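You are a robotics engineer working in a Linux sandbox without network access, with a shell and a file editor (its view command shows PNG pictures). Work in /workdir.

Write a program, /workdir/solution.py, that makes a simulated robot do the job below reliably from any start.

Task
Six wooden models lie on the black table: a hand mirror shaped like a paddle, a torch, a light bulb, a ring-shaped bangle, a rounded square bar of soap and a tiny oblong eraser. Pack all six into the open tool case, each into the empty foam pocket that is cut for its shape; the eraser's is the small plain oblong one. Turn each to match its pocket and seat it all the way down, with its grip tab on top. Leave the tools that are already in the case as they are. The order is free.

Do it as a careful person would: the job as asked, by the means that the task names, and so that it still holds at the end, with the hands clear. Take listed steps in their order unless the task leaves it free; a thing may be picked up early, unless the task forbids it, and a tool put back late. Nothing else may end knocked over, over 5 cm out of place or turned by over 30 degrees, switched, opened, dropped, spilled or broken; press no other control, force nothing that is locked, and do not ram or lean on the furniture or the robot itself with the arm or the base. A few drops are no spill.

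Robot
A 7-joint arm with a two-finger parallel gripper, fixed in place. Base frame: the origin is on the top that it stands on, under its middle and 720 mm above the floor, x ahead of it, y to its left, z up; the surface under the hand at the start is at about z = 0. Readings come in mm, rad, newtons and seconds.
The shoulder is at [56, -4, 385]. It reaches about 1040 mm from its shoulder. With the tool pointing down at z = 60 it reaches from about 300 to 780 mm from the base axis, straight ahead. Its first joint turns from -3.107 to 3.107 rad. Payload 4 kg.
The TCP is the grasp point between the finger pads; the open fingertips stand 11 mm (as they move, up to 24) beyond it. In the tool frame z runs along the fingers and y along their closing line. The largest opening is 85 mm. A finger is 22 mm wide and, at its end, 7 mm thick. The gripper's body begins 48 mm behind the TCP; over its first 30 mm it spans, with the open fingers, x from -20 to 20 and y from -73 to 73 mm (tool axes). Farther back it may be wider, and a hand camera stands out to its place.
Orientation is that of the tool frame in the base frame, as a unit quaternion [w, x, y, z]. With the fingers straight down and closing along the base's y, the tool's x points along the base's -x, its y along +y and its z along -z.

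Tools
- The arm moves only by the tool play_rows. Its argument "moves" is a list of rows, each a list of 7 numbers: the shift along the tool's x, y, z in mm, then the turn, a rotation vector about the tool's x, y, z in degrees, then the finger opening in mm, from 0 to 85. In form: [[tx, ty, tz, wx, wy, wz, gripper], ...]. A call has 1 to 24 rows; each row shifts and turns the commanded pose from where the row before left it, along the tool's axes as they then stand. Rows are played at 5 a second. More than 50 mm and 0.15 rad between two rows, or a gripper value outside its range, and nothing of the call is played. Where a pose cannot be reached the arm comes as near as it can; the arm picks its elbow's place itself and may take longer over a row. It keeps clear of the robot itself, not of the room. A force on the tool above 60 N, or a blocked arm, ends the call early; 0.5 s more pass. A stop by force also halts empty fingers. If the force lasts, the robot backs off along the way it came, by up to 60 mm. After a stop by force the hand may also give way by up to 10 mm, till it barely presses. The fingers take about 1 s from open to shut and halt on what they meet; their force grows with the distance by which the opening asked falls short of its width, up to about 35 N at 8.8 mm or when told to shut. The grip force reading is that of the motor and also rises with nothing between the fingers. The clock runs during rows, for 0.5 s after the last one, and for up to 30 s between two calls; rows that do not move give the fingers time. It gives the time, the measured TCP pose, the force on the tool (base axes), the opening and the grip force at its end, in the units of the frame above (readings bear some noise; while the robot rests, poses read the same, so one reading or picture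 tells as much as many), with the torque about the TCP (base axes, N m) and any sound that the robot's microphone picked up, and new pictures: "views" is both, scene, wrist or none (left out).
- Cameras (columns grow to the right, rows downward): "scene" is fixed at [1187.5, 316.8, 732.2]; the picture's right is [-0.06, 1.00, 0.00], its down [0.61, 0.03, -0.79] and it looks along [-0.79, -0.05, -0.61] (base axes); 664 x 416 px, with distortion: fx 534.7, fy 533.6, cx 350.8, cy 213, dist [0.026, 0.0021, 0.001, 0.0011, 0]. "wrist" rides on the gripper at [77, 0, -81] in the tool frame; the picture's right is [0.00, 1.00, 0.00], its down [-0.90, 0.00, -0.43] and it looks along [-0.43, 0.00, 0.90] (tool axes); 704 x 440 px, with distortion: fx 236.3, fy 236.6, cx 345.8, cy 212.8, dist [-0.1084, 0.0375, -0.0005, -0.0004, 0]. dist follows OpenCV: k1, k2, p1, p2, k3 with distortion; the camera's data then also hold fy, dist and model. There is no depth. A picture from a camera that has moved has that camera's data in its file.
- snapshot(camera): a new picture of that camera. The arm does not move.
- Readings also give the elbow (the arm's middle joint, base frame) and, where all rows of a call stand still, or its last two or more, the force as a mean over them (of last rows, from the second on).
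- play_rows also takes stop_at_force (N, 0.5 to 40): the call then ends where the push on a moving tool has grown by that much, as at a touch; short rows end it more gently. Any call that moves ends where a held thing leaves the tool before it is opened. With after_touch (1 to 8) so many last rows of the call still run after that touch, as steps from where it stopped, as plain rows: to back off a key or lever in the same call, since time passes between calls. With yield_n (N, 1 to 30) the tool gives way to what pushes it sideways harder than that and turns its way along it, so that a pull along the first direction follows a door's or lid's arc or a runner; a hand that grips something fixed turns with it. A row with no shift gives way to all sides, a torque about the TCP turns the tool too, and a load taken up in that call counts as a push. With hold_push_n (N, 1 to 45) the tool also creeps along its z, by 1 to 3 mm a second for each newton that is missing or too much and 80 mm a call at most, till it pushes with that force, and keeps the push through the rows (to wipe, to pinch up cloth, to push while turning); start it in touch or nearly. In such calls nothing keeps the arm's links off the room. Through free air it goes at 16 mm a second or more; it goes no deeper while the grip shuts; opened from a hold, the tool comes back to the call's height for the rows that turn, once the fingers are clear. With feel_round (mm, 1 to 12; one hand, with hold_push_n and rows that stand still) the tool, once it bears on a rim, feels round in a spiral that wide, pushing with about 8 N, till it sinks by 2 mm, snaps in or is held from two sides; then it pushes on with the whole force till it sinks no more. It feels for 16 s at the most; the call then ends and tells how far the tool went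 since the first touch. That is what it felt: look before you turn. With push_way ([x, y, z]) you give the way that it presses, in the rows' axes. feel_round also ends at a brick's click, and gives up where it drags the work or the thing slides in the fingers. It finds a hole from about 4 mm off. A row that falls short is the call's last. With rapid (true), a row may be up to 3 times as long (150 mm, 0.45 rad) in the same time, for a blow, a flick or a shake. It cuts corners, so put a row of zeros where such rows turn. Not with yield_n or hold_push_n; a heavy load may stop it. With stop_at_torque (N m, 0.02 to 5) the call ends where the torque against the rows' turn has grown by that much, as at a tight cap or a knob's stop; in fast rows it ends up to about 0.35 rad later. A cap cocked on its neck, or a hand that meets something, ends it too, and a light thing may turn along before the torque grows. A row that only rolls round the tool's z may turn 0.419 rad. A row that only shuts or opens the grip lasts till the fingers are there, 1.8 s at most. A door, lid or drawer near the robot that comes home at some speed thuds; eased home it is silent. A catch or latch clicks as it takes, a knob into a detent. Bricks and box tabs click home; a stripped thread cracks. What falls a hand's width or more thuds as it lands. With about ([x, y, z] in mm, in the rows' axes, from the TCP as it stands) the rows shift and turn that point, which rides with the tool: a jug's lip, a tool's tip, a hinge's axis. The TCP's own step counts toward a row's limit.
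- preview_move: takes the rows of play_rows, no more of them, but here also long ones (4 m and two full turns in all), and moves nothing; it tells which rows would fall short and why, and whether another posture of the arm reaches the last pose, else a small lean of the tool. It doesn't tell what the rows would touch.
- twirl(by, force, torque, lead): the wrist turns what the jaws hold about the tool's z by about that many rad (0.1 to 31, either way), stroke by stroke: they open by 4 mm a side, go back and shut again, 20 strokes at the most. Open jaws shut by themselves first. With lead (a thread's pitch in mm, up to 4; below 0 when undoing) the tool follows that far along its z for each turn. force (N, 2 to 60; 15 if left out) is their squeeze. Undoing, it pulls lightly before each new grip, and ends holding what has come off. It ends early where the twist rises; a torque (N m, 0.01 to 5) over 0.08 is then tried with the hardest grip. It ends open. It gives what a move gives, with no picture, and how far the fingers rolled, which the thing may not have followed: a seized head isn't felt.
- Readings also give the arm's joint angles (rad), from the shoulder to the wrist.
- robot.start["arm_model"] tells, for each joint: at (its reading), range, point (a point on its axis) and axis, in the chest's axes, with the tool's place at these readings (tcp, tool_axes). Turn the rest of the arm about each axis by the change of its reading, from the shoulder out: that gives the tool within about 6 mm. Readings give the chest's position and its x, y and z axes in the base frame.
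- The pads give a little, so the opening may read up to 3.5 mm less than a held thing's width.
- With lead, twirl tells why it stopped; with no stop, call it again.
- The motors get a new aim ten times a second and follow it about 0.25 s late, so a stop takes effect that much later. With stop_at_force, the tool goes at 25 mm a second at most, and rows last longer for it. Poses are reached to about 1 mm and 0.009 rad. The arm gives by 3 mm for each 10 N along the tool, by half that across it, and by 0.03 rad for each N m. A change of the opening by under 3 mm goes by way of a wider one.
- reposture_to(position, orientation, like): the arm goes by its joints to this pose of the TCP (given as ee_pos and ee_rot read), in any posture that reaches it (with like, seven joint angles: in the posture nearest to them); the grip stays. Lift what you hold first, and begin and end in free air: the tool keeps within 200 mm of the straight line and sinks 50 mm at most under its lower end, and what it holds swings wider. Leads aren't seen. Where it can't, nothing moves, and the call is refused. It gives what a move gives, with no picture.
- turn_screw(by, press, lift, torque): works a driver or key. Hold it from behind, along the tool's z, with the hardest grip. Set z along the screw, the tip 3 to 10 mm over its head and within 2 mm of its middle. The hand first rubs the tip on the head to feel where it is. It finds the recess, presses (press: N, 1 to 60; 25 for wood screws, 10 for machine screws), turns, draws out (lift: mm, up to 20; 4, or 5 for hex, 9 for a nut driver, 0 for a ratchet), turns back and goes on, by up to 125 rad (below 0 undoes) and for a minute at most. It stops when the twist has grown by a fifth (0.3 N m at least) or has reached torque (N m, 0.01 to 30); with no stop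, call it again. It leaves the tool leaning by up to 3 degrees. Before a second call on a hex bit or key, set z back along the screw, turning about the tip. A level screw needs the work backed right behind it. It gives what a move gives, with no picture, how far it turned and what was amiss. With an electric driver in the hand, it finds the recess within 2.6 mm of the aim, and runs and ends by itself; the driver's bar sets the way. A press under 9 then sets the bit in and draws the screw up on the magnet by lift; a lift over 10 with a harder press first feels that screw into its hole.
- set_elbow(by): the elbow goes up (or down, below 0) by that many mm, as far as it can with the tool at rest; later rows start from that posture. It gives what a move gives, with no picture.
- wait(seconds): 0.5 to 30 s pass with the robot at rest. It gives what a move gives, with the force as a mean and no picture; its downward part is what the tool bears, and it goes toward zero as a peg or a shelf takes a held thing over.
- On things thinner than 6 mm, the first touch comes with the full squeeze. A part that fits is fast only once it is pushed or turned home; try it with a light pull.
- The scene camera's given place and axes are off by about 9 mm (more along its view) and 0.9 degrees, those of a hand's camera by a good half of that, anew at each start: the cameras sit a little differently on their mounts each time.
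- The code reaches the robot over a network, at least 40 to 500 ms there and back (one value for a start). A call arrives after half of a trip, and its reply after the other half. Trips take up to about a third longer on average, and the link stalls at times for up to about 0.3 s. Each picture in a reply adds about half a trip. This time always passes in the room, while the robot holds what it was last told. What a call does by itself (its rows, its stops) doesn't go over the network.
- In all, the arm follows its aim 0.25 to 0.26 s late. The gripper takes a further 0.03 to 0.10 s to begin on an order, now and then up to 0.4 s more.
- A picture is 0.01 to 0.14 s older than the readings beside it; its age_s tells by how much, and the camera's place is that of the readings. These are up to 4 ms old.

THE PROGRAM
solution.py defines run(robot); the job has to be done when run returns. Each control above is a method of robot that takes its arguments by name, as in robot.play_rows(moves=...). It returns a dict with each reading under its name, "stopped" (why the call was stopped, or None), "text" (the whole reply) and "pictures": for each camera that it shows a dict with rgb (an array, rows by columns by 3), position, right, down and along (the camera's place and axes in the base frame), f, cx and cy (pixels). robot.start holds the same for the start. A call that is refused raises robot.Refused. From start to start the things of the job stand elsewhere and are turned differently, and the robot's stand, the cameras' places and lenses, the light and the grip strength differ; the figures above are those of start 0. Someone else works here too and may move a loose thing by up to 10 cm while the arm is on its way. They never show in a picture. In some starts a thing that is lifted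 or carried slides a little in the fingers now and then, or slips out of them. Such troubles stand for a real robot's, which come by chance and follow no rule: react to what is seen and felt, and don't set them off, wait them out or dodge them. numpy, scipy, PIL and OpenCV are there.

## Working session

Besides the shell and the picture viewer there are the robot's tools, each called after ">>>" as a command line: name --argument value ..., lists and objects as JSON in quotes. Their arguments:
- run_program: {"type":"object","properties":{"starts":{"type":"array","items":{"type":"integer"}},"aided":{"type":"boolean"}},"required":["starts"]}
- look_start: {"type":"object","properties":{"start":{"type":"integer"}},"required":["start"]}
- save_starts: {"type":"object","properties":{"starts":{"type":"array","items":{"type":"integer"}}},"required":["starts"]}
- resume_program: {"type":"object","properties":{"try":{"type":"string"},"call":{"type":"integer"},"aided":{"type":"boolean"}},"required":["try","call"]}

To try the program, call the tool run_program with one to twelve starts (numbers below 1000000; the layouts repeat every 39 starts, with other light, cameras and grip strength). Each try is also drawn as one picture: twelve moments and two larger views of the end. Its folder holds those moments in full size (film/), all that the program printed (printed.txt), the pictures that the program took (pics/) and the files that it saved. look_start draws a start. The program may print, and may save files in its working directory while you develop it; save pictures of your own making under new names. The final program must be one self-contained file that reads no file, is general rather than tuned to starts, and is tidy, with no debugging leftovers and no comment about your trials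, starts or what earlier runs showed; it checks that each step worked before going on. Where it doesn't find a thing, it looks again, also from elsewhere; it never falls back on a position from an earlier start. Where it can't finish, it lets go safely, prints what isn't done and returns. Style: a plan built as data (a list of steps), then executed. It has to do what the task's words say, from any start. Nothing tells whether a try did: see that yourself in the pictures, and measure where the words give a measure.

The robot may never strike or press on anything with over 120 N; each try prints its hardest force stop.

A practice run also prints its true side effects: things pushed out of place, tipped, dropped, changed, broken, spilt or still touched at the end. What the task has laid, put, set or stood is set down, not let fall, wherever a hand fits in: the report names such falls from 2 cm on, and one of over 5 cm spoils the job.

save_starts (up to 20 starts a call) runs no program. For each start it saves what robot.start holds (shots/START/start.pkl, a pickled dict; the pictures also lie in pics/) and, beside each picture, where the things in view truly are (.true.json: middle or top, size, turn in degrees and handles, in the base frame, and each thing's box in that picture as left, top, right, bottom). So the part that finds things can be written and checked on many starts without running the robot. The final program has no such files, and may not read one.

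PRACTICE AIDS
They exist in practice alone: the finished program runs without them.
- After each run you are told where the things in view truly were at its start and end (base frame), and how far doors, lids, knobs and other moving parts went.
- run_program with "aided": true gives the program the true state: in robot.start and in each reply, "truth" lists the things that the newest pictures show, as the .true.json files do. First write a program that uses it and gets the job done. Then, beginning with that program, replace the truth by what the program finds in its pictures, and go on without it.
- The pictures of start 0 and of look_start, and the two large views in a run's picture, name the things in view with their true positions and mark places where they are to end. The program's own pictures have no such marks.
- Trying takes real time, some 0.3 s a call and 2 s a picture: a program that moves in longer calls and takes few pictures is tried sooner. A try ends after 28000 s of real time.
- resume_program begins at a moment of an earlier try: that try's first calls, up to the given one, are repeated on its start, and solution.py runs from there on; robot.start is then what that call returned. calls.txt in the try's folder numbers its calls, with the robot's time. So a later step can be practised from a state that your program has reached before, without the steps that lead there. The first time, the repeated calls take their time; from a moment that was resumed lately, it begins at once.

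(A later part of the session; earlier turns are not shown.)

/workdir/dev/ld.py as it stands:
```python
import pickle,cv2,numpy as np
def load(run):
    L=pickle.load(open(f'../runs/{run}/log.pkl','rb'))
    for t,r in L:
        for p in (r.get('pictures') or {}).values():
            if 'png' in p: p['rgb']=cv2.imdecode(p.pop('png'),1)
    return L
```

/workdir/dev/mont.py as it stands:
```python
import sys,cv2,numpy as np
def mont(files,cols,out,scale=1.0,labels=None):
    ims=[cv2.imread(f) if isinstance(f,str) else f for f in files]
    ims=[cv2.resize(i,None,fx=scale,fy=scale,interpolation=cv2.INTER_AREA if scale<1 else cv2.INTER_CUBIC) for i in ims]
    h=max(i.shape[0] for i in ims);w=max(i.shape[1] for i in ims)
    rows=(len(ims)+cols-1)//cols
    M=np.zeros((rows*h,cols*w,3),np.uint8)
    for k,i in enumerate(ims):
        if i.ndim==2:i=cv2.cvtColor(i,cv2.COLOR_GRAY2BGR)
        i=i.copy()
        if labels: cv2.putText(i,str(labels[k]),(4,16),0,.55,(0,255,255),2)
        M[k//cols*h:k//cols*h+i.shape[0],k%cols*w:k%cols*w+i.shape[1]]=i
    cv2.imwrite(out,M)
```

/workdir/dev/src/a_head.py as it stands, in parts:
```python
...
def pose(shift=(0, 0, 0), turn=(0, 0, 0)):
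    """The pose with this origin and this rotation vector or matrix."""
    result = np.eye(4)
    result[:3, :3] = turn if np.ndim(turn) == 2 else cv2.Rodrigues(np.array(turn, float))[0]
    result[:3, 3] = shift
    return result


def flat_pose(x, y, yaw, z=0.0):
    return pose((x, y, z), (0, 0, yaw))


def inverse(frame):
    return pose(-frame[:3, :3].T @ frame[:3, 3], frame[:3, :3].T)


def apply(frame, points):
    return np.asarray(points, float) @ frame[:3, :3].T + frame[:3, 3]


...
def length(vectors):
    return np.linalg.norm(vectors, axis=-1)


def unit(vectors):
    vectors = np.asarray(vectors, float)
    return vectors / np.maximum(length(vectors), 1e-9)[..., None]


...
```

```bash
cd /workdir/dev; python - <<'E'
import re
from ld import *
for s in (3,27):
    L=load(f'004_start{s}')
    lines=[l for l in open(f'../runs/004_start{s}/printed.txt') if ' dt ' in l or 'refused' in l]
    k=0
    for l in lines:
        if 'refused' in l: print(l[:300]);continue
        k+=1
        e=np.array(re.search(r'qerr \[(.*?)\]',l)[1].split(),float);dt,dq=map(float,re.search(r'dt (\S+) dq (\S+)',l).groups())
        b=[x['centre'] for x in L[k][1]['truth'] if x['name']=='wooden light bulb'];b0=[x['centre'] for x in L[k-1][1]['truth'] if x['name']=='wooden light bulb']
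        if (np.abs(e).max()>.08 or dt>3.2*dq+1.3 or 'None' not in l or (b and b0 and b!=b0)) and 'gap' not in l: print(s,k,l.strip(),'\n    from',L[k-1][1]['joint angles'],'to',L[k][1]['joint angles'],b)
L=load('004_start6');print(L[0][1]['joint angles'],np.array(L[1][1]['joint angles'])-[-0.41,0.38,-0.48,0.73,1.7,2.01,2.07])
E
```

```text
case refused it found no way there; nothing moved [-0.288  0.276 -0.04   1.391  0.014  1.477  0.246] [-1.04 -0.21 -0.35  2.25 -0.56  0.77  1.04]

3 34 wooden soap bar dt 5.2 dq 1.48 qerr [-0.06 -0.01 -0.09 -0.   -0.05  0.05  0.06] err [0.444 0.005] [0.168 0.006] None 
    from [0.784, 0.798, -0.003, 1.794, -0.653, 0.576, -1.21] to [1.005, 0.819, 0.264, 2.384, 0.778, -0.661, -1.59] [[205.0, 336.0, 38.0]]
3 38 wooden soap bar dt 7.0 dq 1.78 qerr [-0.  0. -0. -0. -0.  0.  0.] err [0.718 0.003] [0.726 0.003] None 
    from [1.082, 0.862, 0.358, 1.646, 2.723, -0.71, -0.843] to [0.913, 0.85, -0.349, 1.752, 0.942, 0.784, 0.915] [[205.0, 336.0, 38.0]]
3 43 wooden eraser dt 5.3 dq 1.47 qerr [-0.04 -0.01 -0.05 -0.   -0.03  0.02  0.04] err [0.518 0.003] [0.536 0.002] None 
    from [1.126, 0.775, 0.0, 1.888, -0.724, 0.532, -1.112] to [1.372, 0.852, 0.304, 2.475, 0.724, -0.775, -1.503] [[186.0, 335.0, 35.0]]
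27 1 case dt 17.0 dq 3.05 qerr [-0.   -0.   -0.    0.01 -0.    0.01  0.  ] err [0.195 0.007] [0.248 0.007] None 
    from [-0.044, 0.206, -0.696, 1.545, 0.133, 1.44, 2.482] to [-0.581, 0.553, -1.086, 1.251, -2.656, -1.6, 0.185] [[295.0, 342.0, 38.0]]
27 16 case dt 2.4 dq 0.25 qerr [-0.02  0.   -0.05 -0.    0.04  0.   -0.02] err [1.825 0.002] [0.39  0.002] None 
    from [0.047, 0.74, -0.049, 1.04, 0.031, 1.361, 1.468] to [-0.143, 0.869, -0.051, 0.785, 0.037, 1.487, 1.665] [[295.0, 342.0, 38.0]]
27 23 wooden hand mirror dt 5.1 dq 2.22 qerr [-0.44  0.1   0.07  0.18  1.21  1.88  0.64] err [89.853  2.067] [89.757  2.05 ] the force on the tool passed its limit at 62 N (the readings are from after the stop); the commanded pose is now the measured one 
    from [0.705, 1.051, 0.335, 0.995, -0.319, 1.145, -1.829] to [0.065, 1.1, -0.297, 1.408, -1.215, 0.782, -1.211] [[295.0, 342.0, 38.0]]
27 24 wooden soap bar dt 6.6 dq 1.89 qerr [ 0.   -0.01  0.2   0.02 -0.2  -0.01  0.  ] err [0.354 0.002] [0.468 0.003] None 
    from [0.065, 1.1, -0.297, 1.408, -1.215, 0.782, -1.211] to [1.264, 1.157, -0.497, 0.117, 0.475, 1.881, -0.557] [[295.0, 342.0, 38.0]]
27 32 wooden soap bar dt 5.9 dq 1.69 qerr [ 0.   -0.    0.09  0.   -0.09 -0.    0.  ] err [0.823 0.001] [0.55  0.001] None 
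    from [1.845, 1.299, 1.107, 1.061, 2.344, -1.115, -0.984] to [1.358, 1.159, 0.791, 0.075, 2.372, -1.93, -2.672] [[295.0, 342.0, 38.0]]
27 33 wooden eraser dt 11.9 dq 3.05 qerr [-0.03  0.   -0.05 -0.    0.02  0.   -0.02] err [0.736 0.005] [0.497 0.005] None 
    from [1.358, 1.159, 0.791, 0.075, 2.372, -1.93, -2.672] to [1.117, 0.281, -0.049, 1.742, 0.019, 1.121, -0.525] [[295.0, 342.0, 38.0]]
27 52 wooden bangle dt 10.7 dq 2.28 qerr [-0.03  0.01 -0.05 -0.01  0.03  0.01 -0.02] err [0.391 0.003] [0.485 0.003] None 
    from [1.857, 1.175, 1.107, 1.573, 2.276, -0.876, -0.778] to [1.119, 0.684, -0.052, 1.08, 0.035, 1.382, 0.419] [[295.0, 342.0, 38.0]]
[0.632, 0.325, -0.106, 1.34, 0.033, 1.478, 2.407] [-0.573  0.562 -1.084  1.247 -2.658 -1.61   0.181]
```

```bash
cd /workdir/dev; cat > ba.py <<'E'
import sys,pickle
exec(open('src/a_head.py').read())
from ld import load
from scipy.optimize import least_squares
np.set_printoptions(suppress=True,linewidth=200,precision=3)
def rpose(r):
    w,x,y,z=r['ee_rot']; return pose(r['ee_pos'],Rotation.from_quat([x,y,z,w]).as_matrix())
def cpose(p): return pose(p['position'],Rotation.from_matrix(np.array([p['right'],p['down'],p['along']]).T).as_matrix())
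CAM=pose((77,0,-81.6),Rotation.from_matrix(np.array([[0,1,0],[-.9028,0,-.43],[-.43,0,.9028]]).T).as_matrix())
K0=np.array([236.3,236.6,345.8,212.8,-0.1084,0.0375])
def proj(C,P,K=K0):
    d=apply(inverse(C),P);x=d[...,0]/d[...,2];y=d[...,1]/d[...,2];r=x*x+y*y;k=1+K[4]*r+K[5]*r*r;p1,p2=-.0005,-.0004
    return np.stack([K[2]+K[0]*(x*k+2*p1*x*y+p2*(r+2*x*x)),K[3]+K[1]*(y*k+p1*(r+2*y*y)+2*p2*x*y)],-1)
def rays(C,u,K=K0):
    n=cv2.undistortPointsIter(u[:,None].astype(float),np.array([[K[0],0,K[2]],[0,K[1],K[3]],[0,0,1]]),np.array([K[4],K[5],-.0005,-.0004,0]),None,None,(3,30,1e-8))[:,0]
    return unit(np.c_[n,np.ones(len(n))])@C[:3,:3].T
def grid(res,z):
    X,Y=np.meshgrid(np.arange(-340,360,res),np.arange(-240,280,res));return np.stack([X,Y,X*0+z],-1)
MASK=np.full((440,704),255,np.uint8);cv2.fillPoly(MASK,[np.array([(0,440),(0,400),(120,300),(180,290),(235,235),(285,240),(275,345),(410,345),(410,240),(460,235),(520,290),(580,300),(704,400),(704,440)])],0)
def rect(img,C,res,z):
    u=proj(C,grid(res,z)).astype(np.float32)
    return cv2.remap(img,u[...,0],u[...,1],cv2.INTER_CUBIC),cv2.remap(MASK,u[...,0],u[...,1],cv2.INTER_NEAREST)
if __name__=='__main__':
  for run,case,nmax in (('004_start3',flat_pose(500,-149.7,0),99),('004_start27',flat_pose(500,-50,0),20)):
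    L=[r for t,r in load(run)[:nmax] if t=='case'];ic=inverse(case)
    Cs=[ic@cpose(r['pictures']['wrist']) for r in L];Es=[ic@rpose(r)@CAM for r in L]
    R=[rect(cv2.cvtColor(r['pictures']['wrist']['rgb'],cv2.COLOR_RGB2GRAY),C,.8,205) for r,C in zip(L,Cs)]
    sift=cv2.SIFT_create(contrastThreshold=.015,enable_precise_upscale=True);F=[sift.detectAndCompute(a,cv2.erode(m,np.ones((21,21)))) for a,m in R]
    M=[]
    for i in range(len(L)):
        for j in range(i):
            ms=[a for a,b in cv2.BFMatcher().knnMatch(F[i][1],F[j][1],k=2) if a.distance<.65*b.distance and F[i][0][a.queryIdx].size<9]
            if not ms: continue
            a=np.array([F[i][0][m.queryIdx].pt for m in ms])*.8+[-340,-240];b=np.array([F[j][0][m.trainIdx].pt for m in ms])*.8+[-340,-240]
            k=(length(a-b)<20)&(np.abs(a-[12,18])<[310,230]).all(1)
            if k.sum()>5: M.append((i,j,proj(Cs[i],np.c_[a[k],np.full(k.sum(),205)]),proj(Cs[j],np.c_[b[k],np.full(k.sum(),205)])))
    print(run,len(L),len(M),sum(len(m[2]) for m in M))
    def res(x,base,intr,free):
        K=K0+(x[7:13]*[1,1,1,1,.01,.01] if intr else 0);C=[c@pose(x[:3],x[3:6]/100) for c in base]
        if free: C=[c@pose(x[13+6*i:16+6*i],x[16+6*i:19+6*i]/100) for i,c in enumerate(C)]
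        out=[]
        for i,j,a,b in M:
            ra,rb=rays(C[i],a,K),rays(C[j],b,K);z=205+x[6]
            pa=C[i][:3,3]+ra*((z-C[i][2,3])/ra[:,2])[:,None];pb=C[j][:3,3]+rb*((z-C[j][2,3])/rb[:,2])[:,None]
            out.append((pa-pb)[:,:2].ravel())
        return np.concatenate(out+[x[:13]*.01]+([x[13:]*np.tile([.3,.3,.3,1,1,1],len(C))] if free else []))
    for name,base,intr,free in (('cam',Cs,0,0),('ee',Es,0,0),('cam+K',Cs,1,0),('free+K',Cs,1,1),('free',Cs,0,1)):
        s=least_squares(res,np.zeros(13+6*len(L)*free),args=(base,intr,free),loss='soft_l1',f_scale=.3,max_nfev=40)
        print(name,np.median(np.abs(s.fun)).round(3),s.x[:13], s.x[13:].reshape(-1,6).std(0) if free else '')
    x=s.x;C=[c@pose(x[:3],x[3:6]/100)@pose(x[13+6*i:16+6*i],x[16+6*i:19+6*i]/100) for i,c in enumerate(Cs)]
    pickle.dump((x,C,[r['pictures']['wrist']['rgb'] for r in L]),open(f'ba_{run}.pkl','wb'))
E
time python ba.py
```

```text
004_start3 20 144 3146
cam 0.448 [-5.18   0.852  0.512 -0.647  0.36   0.247  3.999  0.     0.     0.     0.     0.     0.   ] 
ee 0.497 [-5.21   0.673  1.15  -0.711  0.433  0.16   3.117  0.     0.     0.     0.     0.     0.   ] 
cam+K 0.443 [-5.263  0.813  0.643 -0.578  0.344  0.243  4.015  0.121 -0.016 -0.112 -0.226 -0.119  0.026] 
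free+K 0.006 [ -1.631 -37.606 122.341   0.337   2.364  -2.279 113.882   4.737   2.964  -0.605   2.637  -0.268   0.408] [79.743 66.827 69.793  0.007  0.013  0.011]
free 0.006 [ -1.656 -37.693 122.273   1.083   2.404  -2.265 113.859  -0.      0.      0.      0.      0.     -0.   ] [79.788 66.917 69.76   0.008  0.011  0.014]
004_start27 19 114 2020
cam 0.466 [ 1.341  1.338  8.911  0.919 -0.881  0.424  3.79   0.     0.     0.     0.     0.     0.   ] 
ee 0.479 [ 1.352  1.575  9.294  0.999 -0.826  0.476  3.538  0.     0.     0.     0.     0.     0.   ] 
cam+K 0.447 [ 1.175  1.256  8.659  1.078 -0.913  0.421  3.871  0.208  0.177 -0.227 -0.496  0.039  0.008] 
free+K 0.01 [ -1.521 -46.175 147.556   1.759   1.777  -3.955  84.202   5.917   4.304  -0.128   2.169   0.324   0.255] [79.491 59.733 61.587  0.007  0.014  0.018]
free 0.008 [ -1.264 -42.479 144.149   1.875   1.445  -2.848  87.707   0.      0.      0.     -0.      0.      0.   ] [79.552 59.642 61.613  0.007  0.012  0.018]
real	3m53.491s
user	4m27.132s
sys	0m1.613s
```

```bash
cd /workdir/dev; cat > ortho.py <<'E'
from ba import *
case=flat_pose(500,-149.7,0)
L=[r for t,r in load('004_start3') if t=='case'];x=np.array([-5.18,0.852,0.512,-0.647,0.36,0.247])
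C=[inverse(case)@cpose(r['pictures']['wrist'])@pose(x[:3],x[3:]/100) for r in L]
res=.35;G=grid(res,209);acc=0;ws=0
for r,c in zip(L,C):
    im,m=rect(r['pictures']['wrist']['rgb'],c,res,209)
    d=G-c[:3,3];w=cv2.GaussianBlur(cv2.erode(m,np.ones((41,41))).astype(np.float32)/255,(0,0),8)*(200/length(d))**10*(-d[...,2]/length(d))**4
    acc=acc+im*w[...,None];ws=ws+w
O=(acc/(ws[...,None]+1e-12)).astype(np.uint8);cv2.imwrite('ortho.png',O[...,::-1])
V=(255*(O[...,::-1]/255)**.8).astype(np.uint8).copy()
for X in range(-300,360,50):
    for Y in range(-200,280,50):
        u,v=int((X+340)/res),int((Y+240)/res);cv2.drawMarker(V,(u,v),(0,0,255),0,7)
        if Y==-200: cv2.putText(V,str(X),(u-20,v-8),0,.6,(0,255,255),2)
        if X==-300: cv2.putText(V,str(Y),(u+8,v+20),0,.6,(0,255,0),2)
cv2.imwrite('m1.png',V)
E
python ortho.py
```

```text
(no output)
```

View /workdir/dev/m1.png

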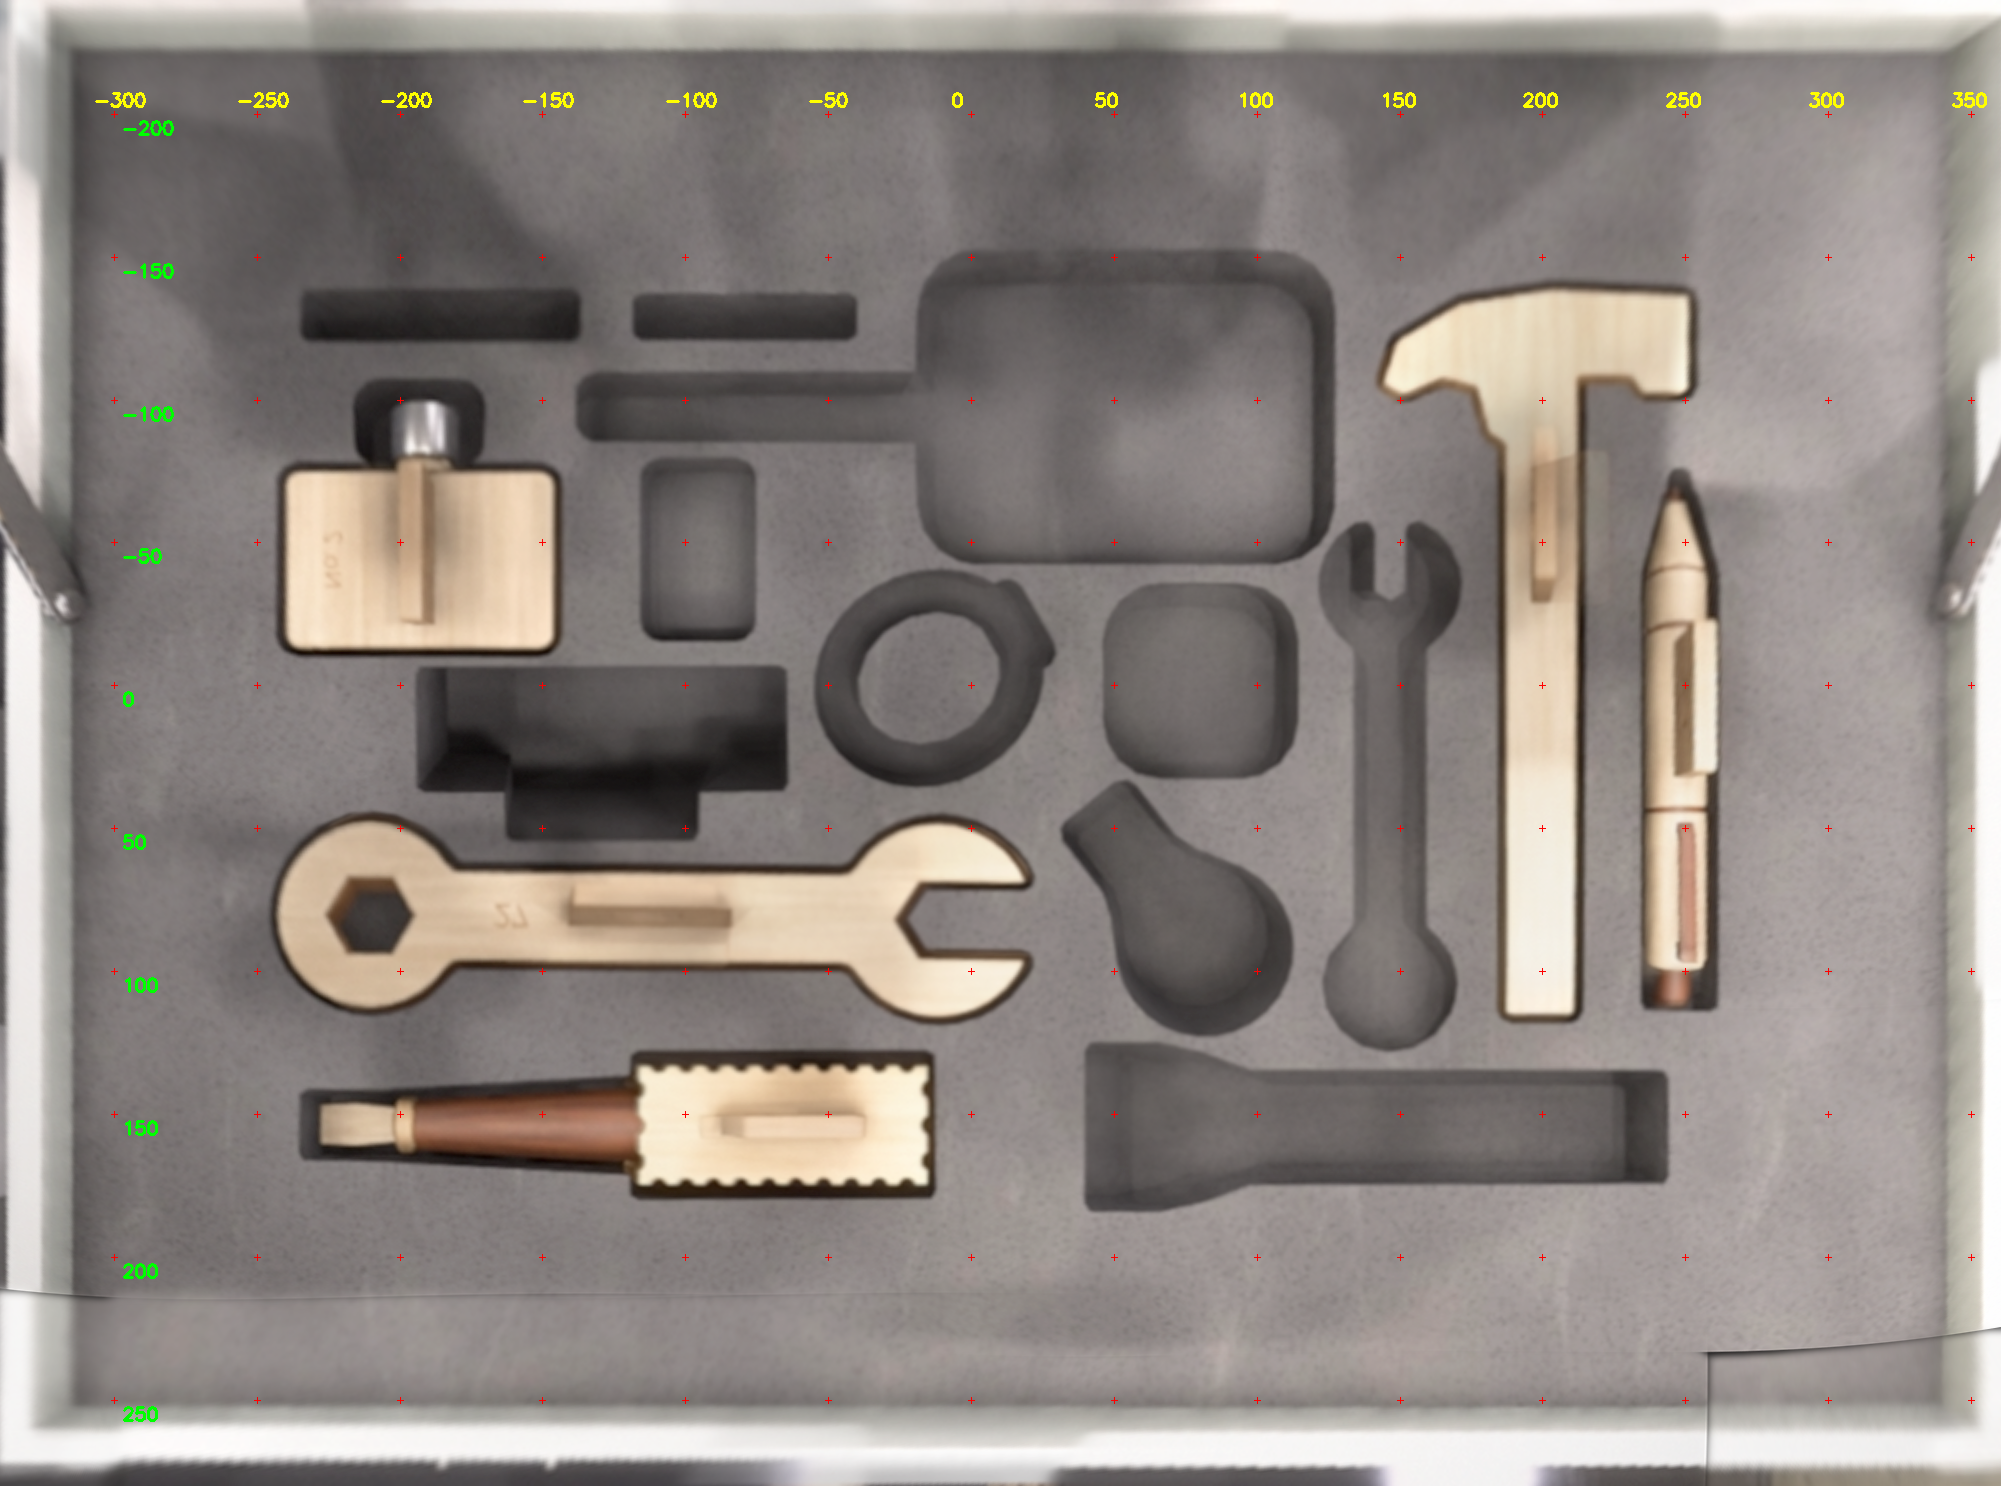

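```bash
cd /workdir/dev; cat > objv.py <<'E'
from ba import *
from mont import mont
x=np.array([-5.18,0.852,0.512,-0.647,0.36,0.247]);M=pose(x[:3],x[3:]/100)
L=load('004_start3')
ims=[]
for n,zt,ext in (('wooden hand mirror',16,140),('wooden torch',26,110),('wooden soap bar',20,52),('wooden eraser',12,40),('wooden light bulb',28,60),('wooden bangle',12,60)):
    V=[]
    for t,r in L:
        if t!=n: continue
        T={y['name']:y for y in r['truth']}[n];O=flat_pose(*T['centre'][:2],np.radians(T['yaw']))
        C=inverse(O)@cpose(r['pictures']['wrist'])@M;V.append((C,r['pictures']['wrist']['rgb']))
    V=[v for v in V if length(v[0][:3,3])<330]
    top=max(V,key=lambda v:unit(v[0][:3,3])[2]);ax=0 if 'eraser' in n else 1
    side=max(V,key=lambda v:abs(unit(v[0][:3,3])[ax]))
    print(n,len(V),top[0][:3,3].round(),side[0][:3,3].round())
    k=ext/330
    for (C,im),mode in ((top,0),(side,1)):
        U,W=np.meshgrid((np.arange(660)-330)*k,(240-np.arange(480))*k);w0=0 if mode==0 else 20 if 'bulb' not in n else 40
        G=np.stack([U,W,U*0+zt] if mode==0 else [U,U*0,W+w0] if ax==1 else [U*0,U,W+w0],-1)
        u=proj(C,G).astype(np.float32);o=cv2.remap(im,u[...,0],u[...,1],cv2.INTER_CUBIC)[...,::-1].copy()
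        for X in range(-140,141,10):
            for Y in range(-100,101,10):
                p=(int(round(330+X/k)),int(round(240-(Y-w0)/k)));cv2.circle(o,p,2 if X%50==0 and Y%50==0 else 1,(0,0,255) if X and Y else (255,0,0),-1)
        ims.append(o)
mont([ims[i] for i in (0,2,4,1,3,5,6,8,10,7,9,11)],3,'m1.png')
import json
for s in (1,5,8,9,10,11,19,22):
    d=pickle.load(open(f'../shots/{s}/start.pkl','rb'));p=d['pictures']['wrist'];im=p['rgb']
    T={y['name']:y for y in json.load(open(f'../shots/{s}/pics/000_wrist.true.json'))['things']};m=T['wooden hand mirror']
    f=lambda P:[im[int(v)-1:int(v)+2,int(u)-1:int(u)+2].mean((0,1)).round() for u,v in proj(cpose(p),P) if 2<u<700 and 2<v<436]
    case=flat_pose(*T['mirror pocket']['top'][:2],np.radians(T['mirror pocket']['yaw']))@flat_pose(6,97,0)
    sat=im[cv2.erode(im[...,2],np.ones((5,5)))>=im[...,2].max()-18]
    print(s,'mir',*f(apply(flat_pose(*m['centre'][:2],np.radians(m['yaw'])),[(100,25,16),(100,-25,16)])),'foam',*f(apply(case,[(-280,150,209),(-100,220,209)])),'sat',np.median(sat,0))
E
python objv.py
```

```text
wooden hand mirror 2 [  5. -32. 231.] [-63.  80. 207.]
wooden torch 7 [  4.  -2. 229.] [ -3.  92. 208.]
wooden soap bar 7 [  2.  -4. 190.] [  8.  81. 170.]
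wooden eraser 7 [ -1.  -4. 187.] [ 78.  -1. 168.]
wooden light bulb 5 [  1.   8. 227.] [ 27.  66. 205.]
wooden bangle 7 [  4.   3. 186.] [ 51.  73. 161.]
1 mir [255. 255. 242.] [255. 255. 255.] foam [134. 128. 132.] [136. 130. 134.] sat [255. 255. 255.]
5 mir [242. 239. 224.] [241. 242. 230.] foam [127. 124. 124.] [128. 125. 125.] sat [241. 249. 255.]
8 mir [255. 255. 251.] [254. 255. 251.] foam [126. 129. 132.] [122. 126. 128.] sat [255. 255. 255.]
9 mir [244. 212. 180.] [252. 225. 198.] foam [131. 120. 116.] [120. 111. 106.] sat [255. 252. 248.]
10 mir [255. 254. 248.] [255. 255. 242.] foam [108.  99.  96.] [148. 137. 133.] sat [255. 255. 255.]
11 mir [248. 218. 187.] [255. 246. 223.] foam [31. 29. 29.] [135. 127. 125.] sat [255. 255. 255.]
19 mir [255. 255. 255.] [255. 254. 255.] foam [142. 135. 136.] [152. 144. 145.] sat [255. 255. 255.]
22 mir [245. 235. 219.] [245. 234. 218.] foam [109. 104. 104.] [120. 115. 115.] sat [241. 240. 242.]
```

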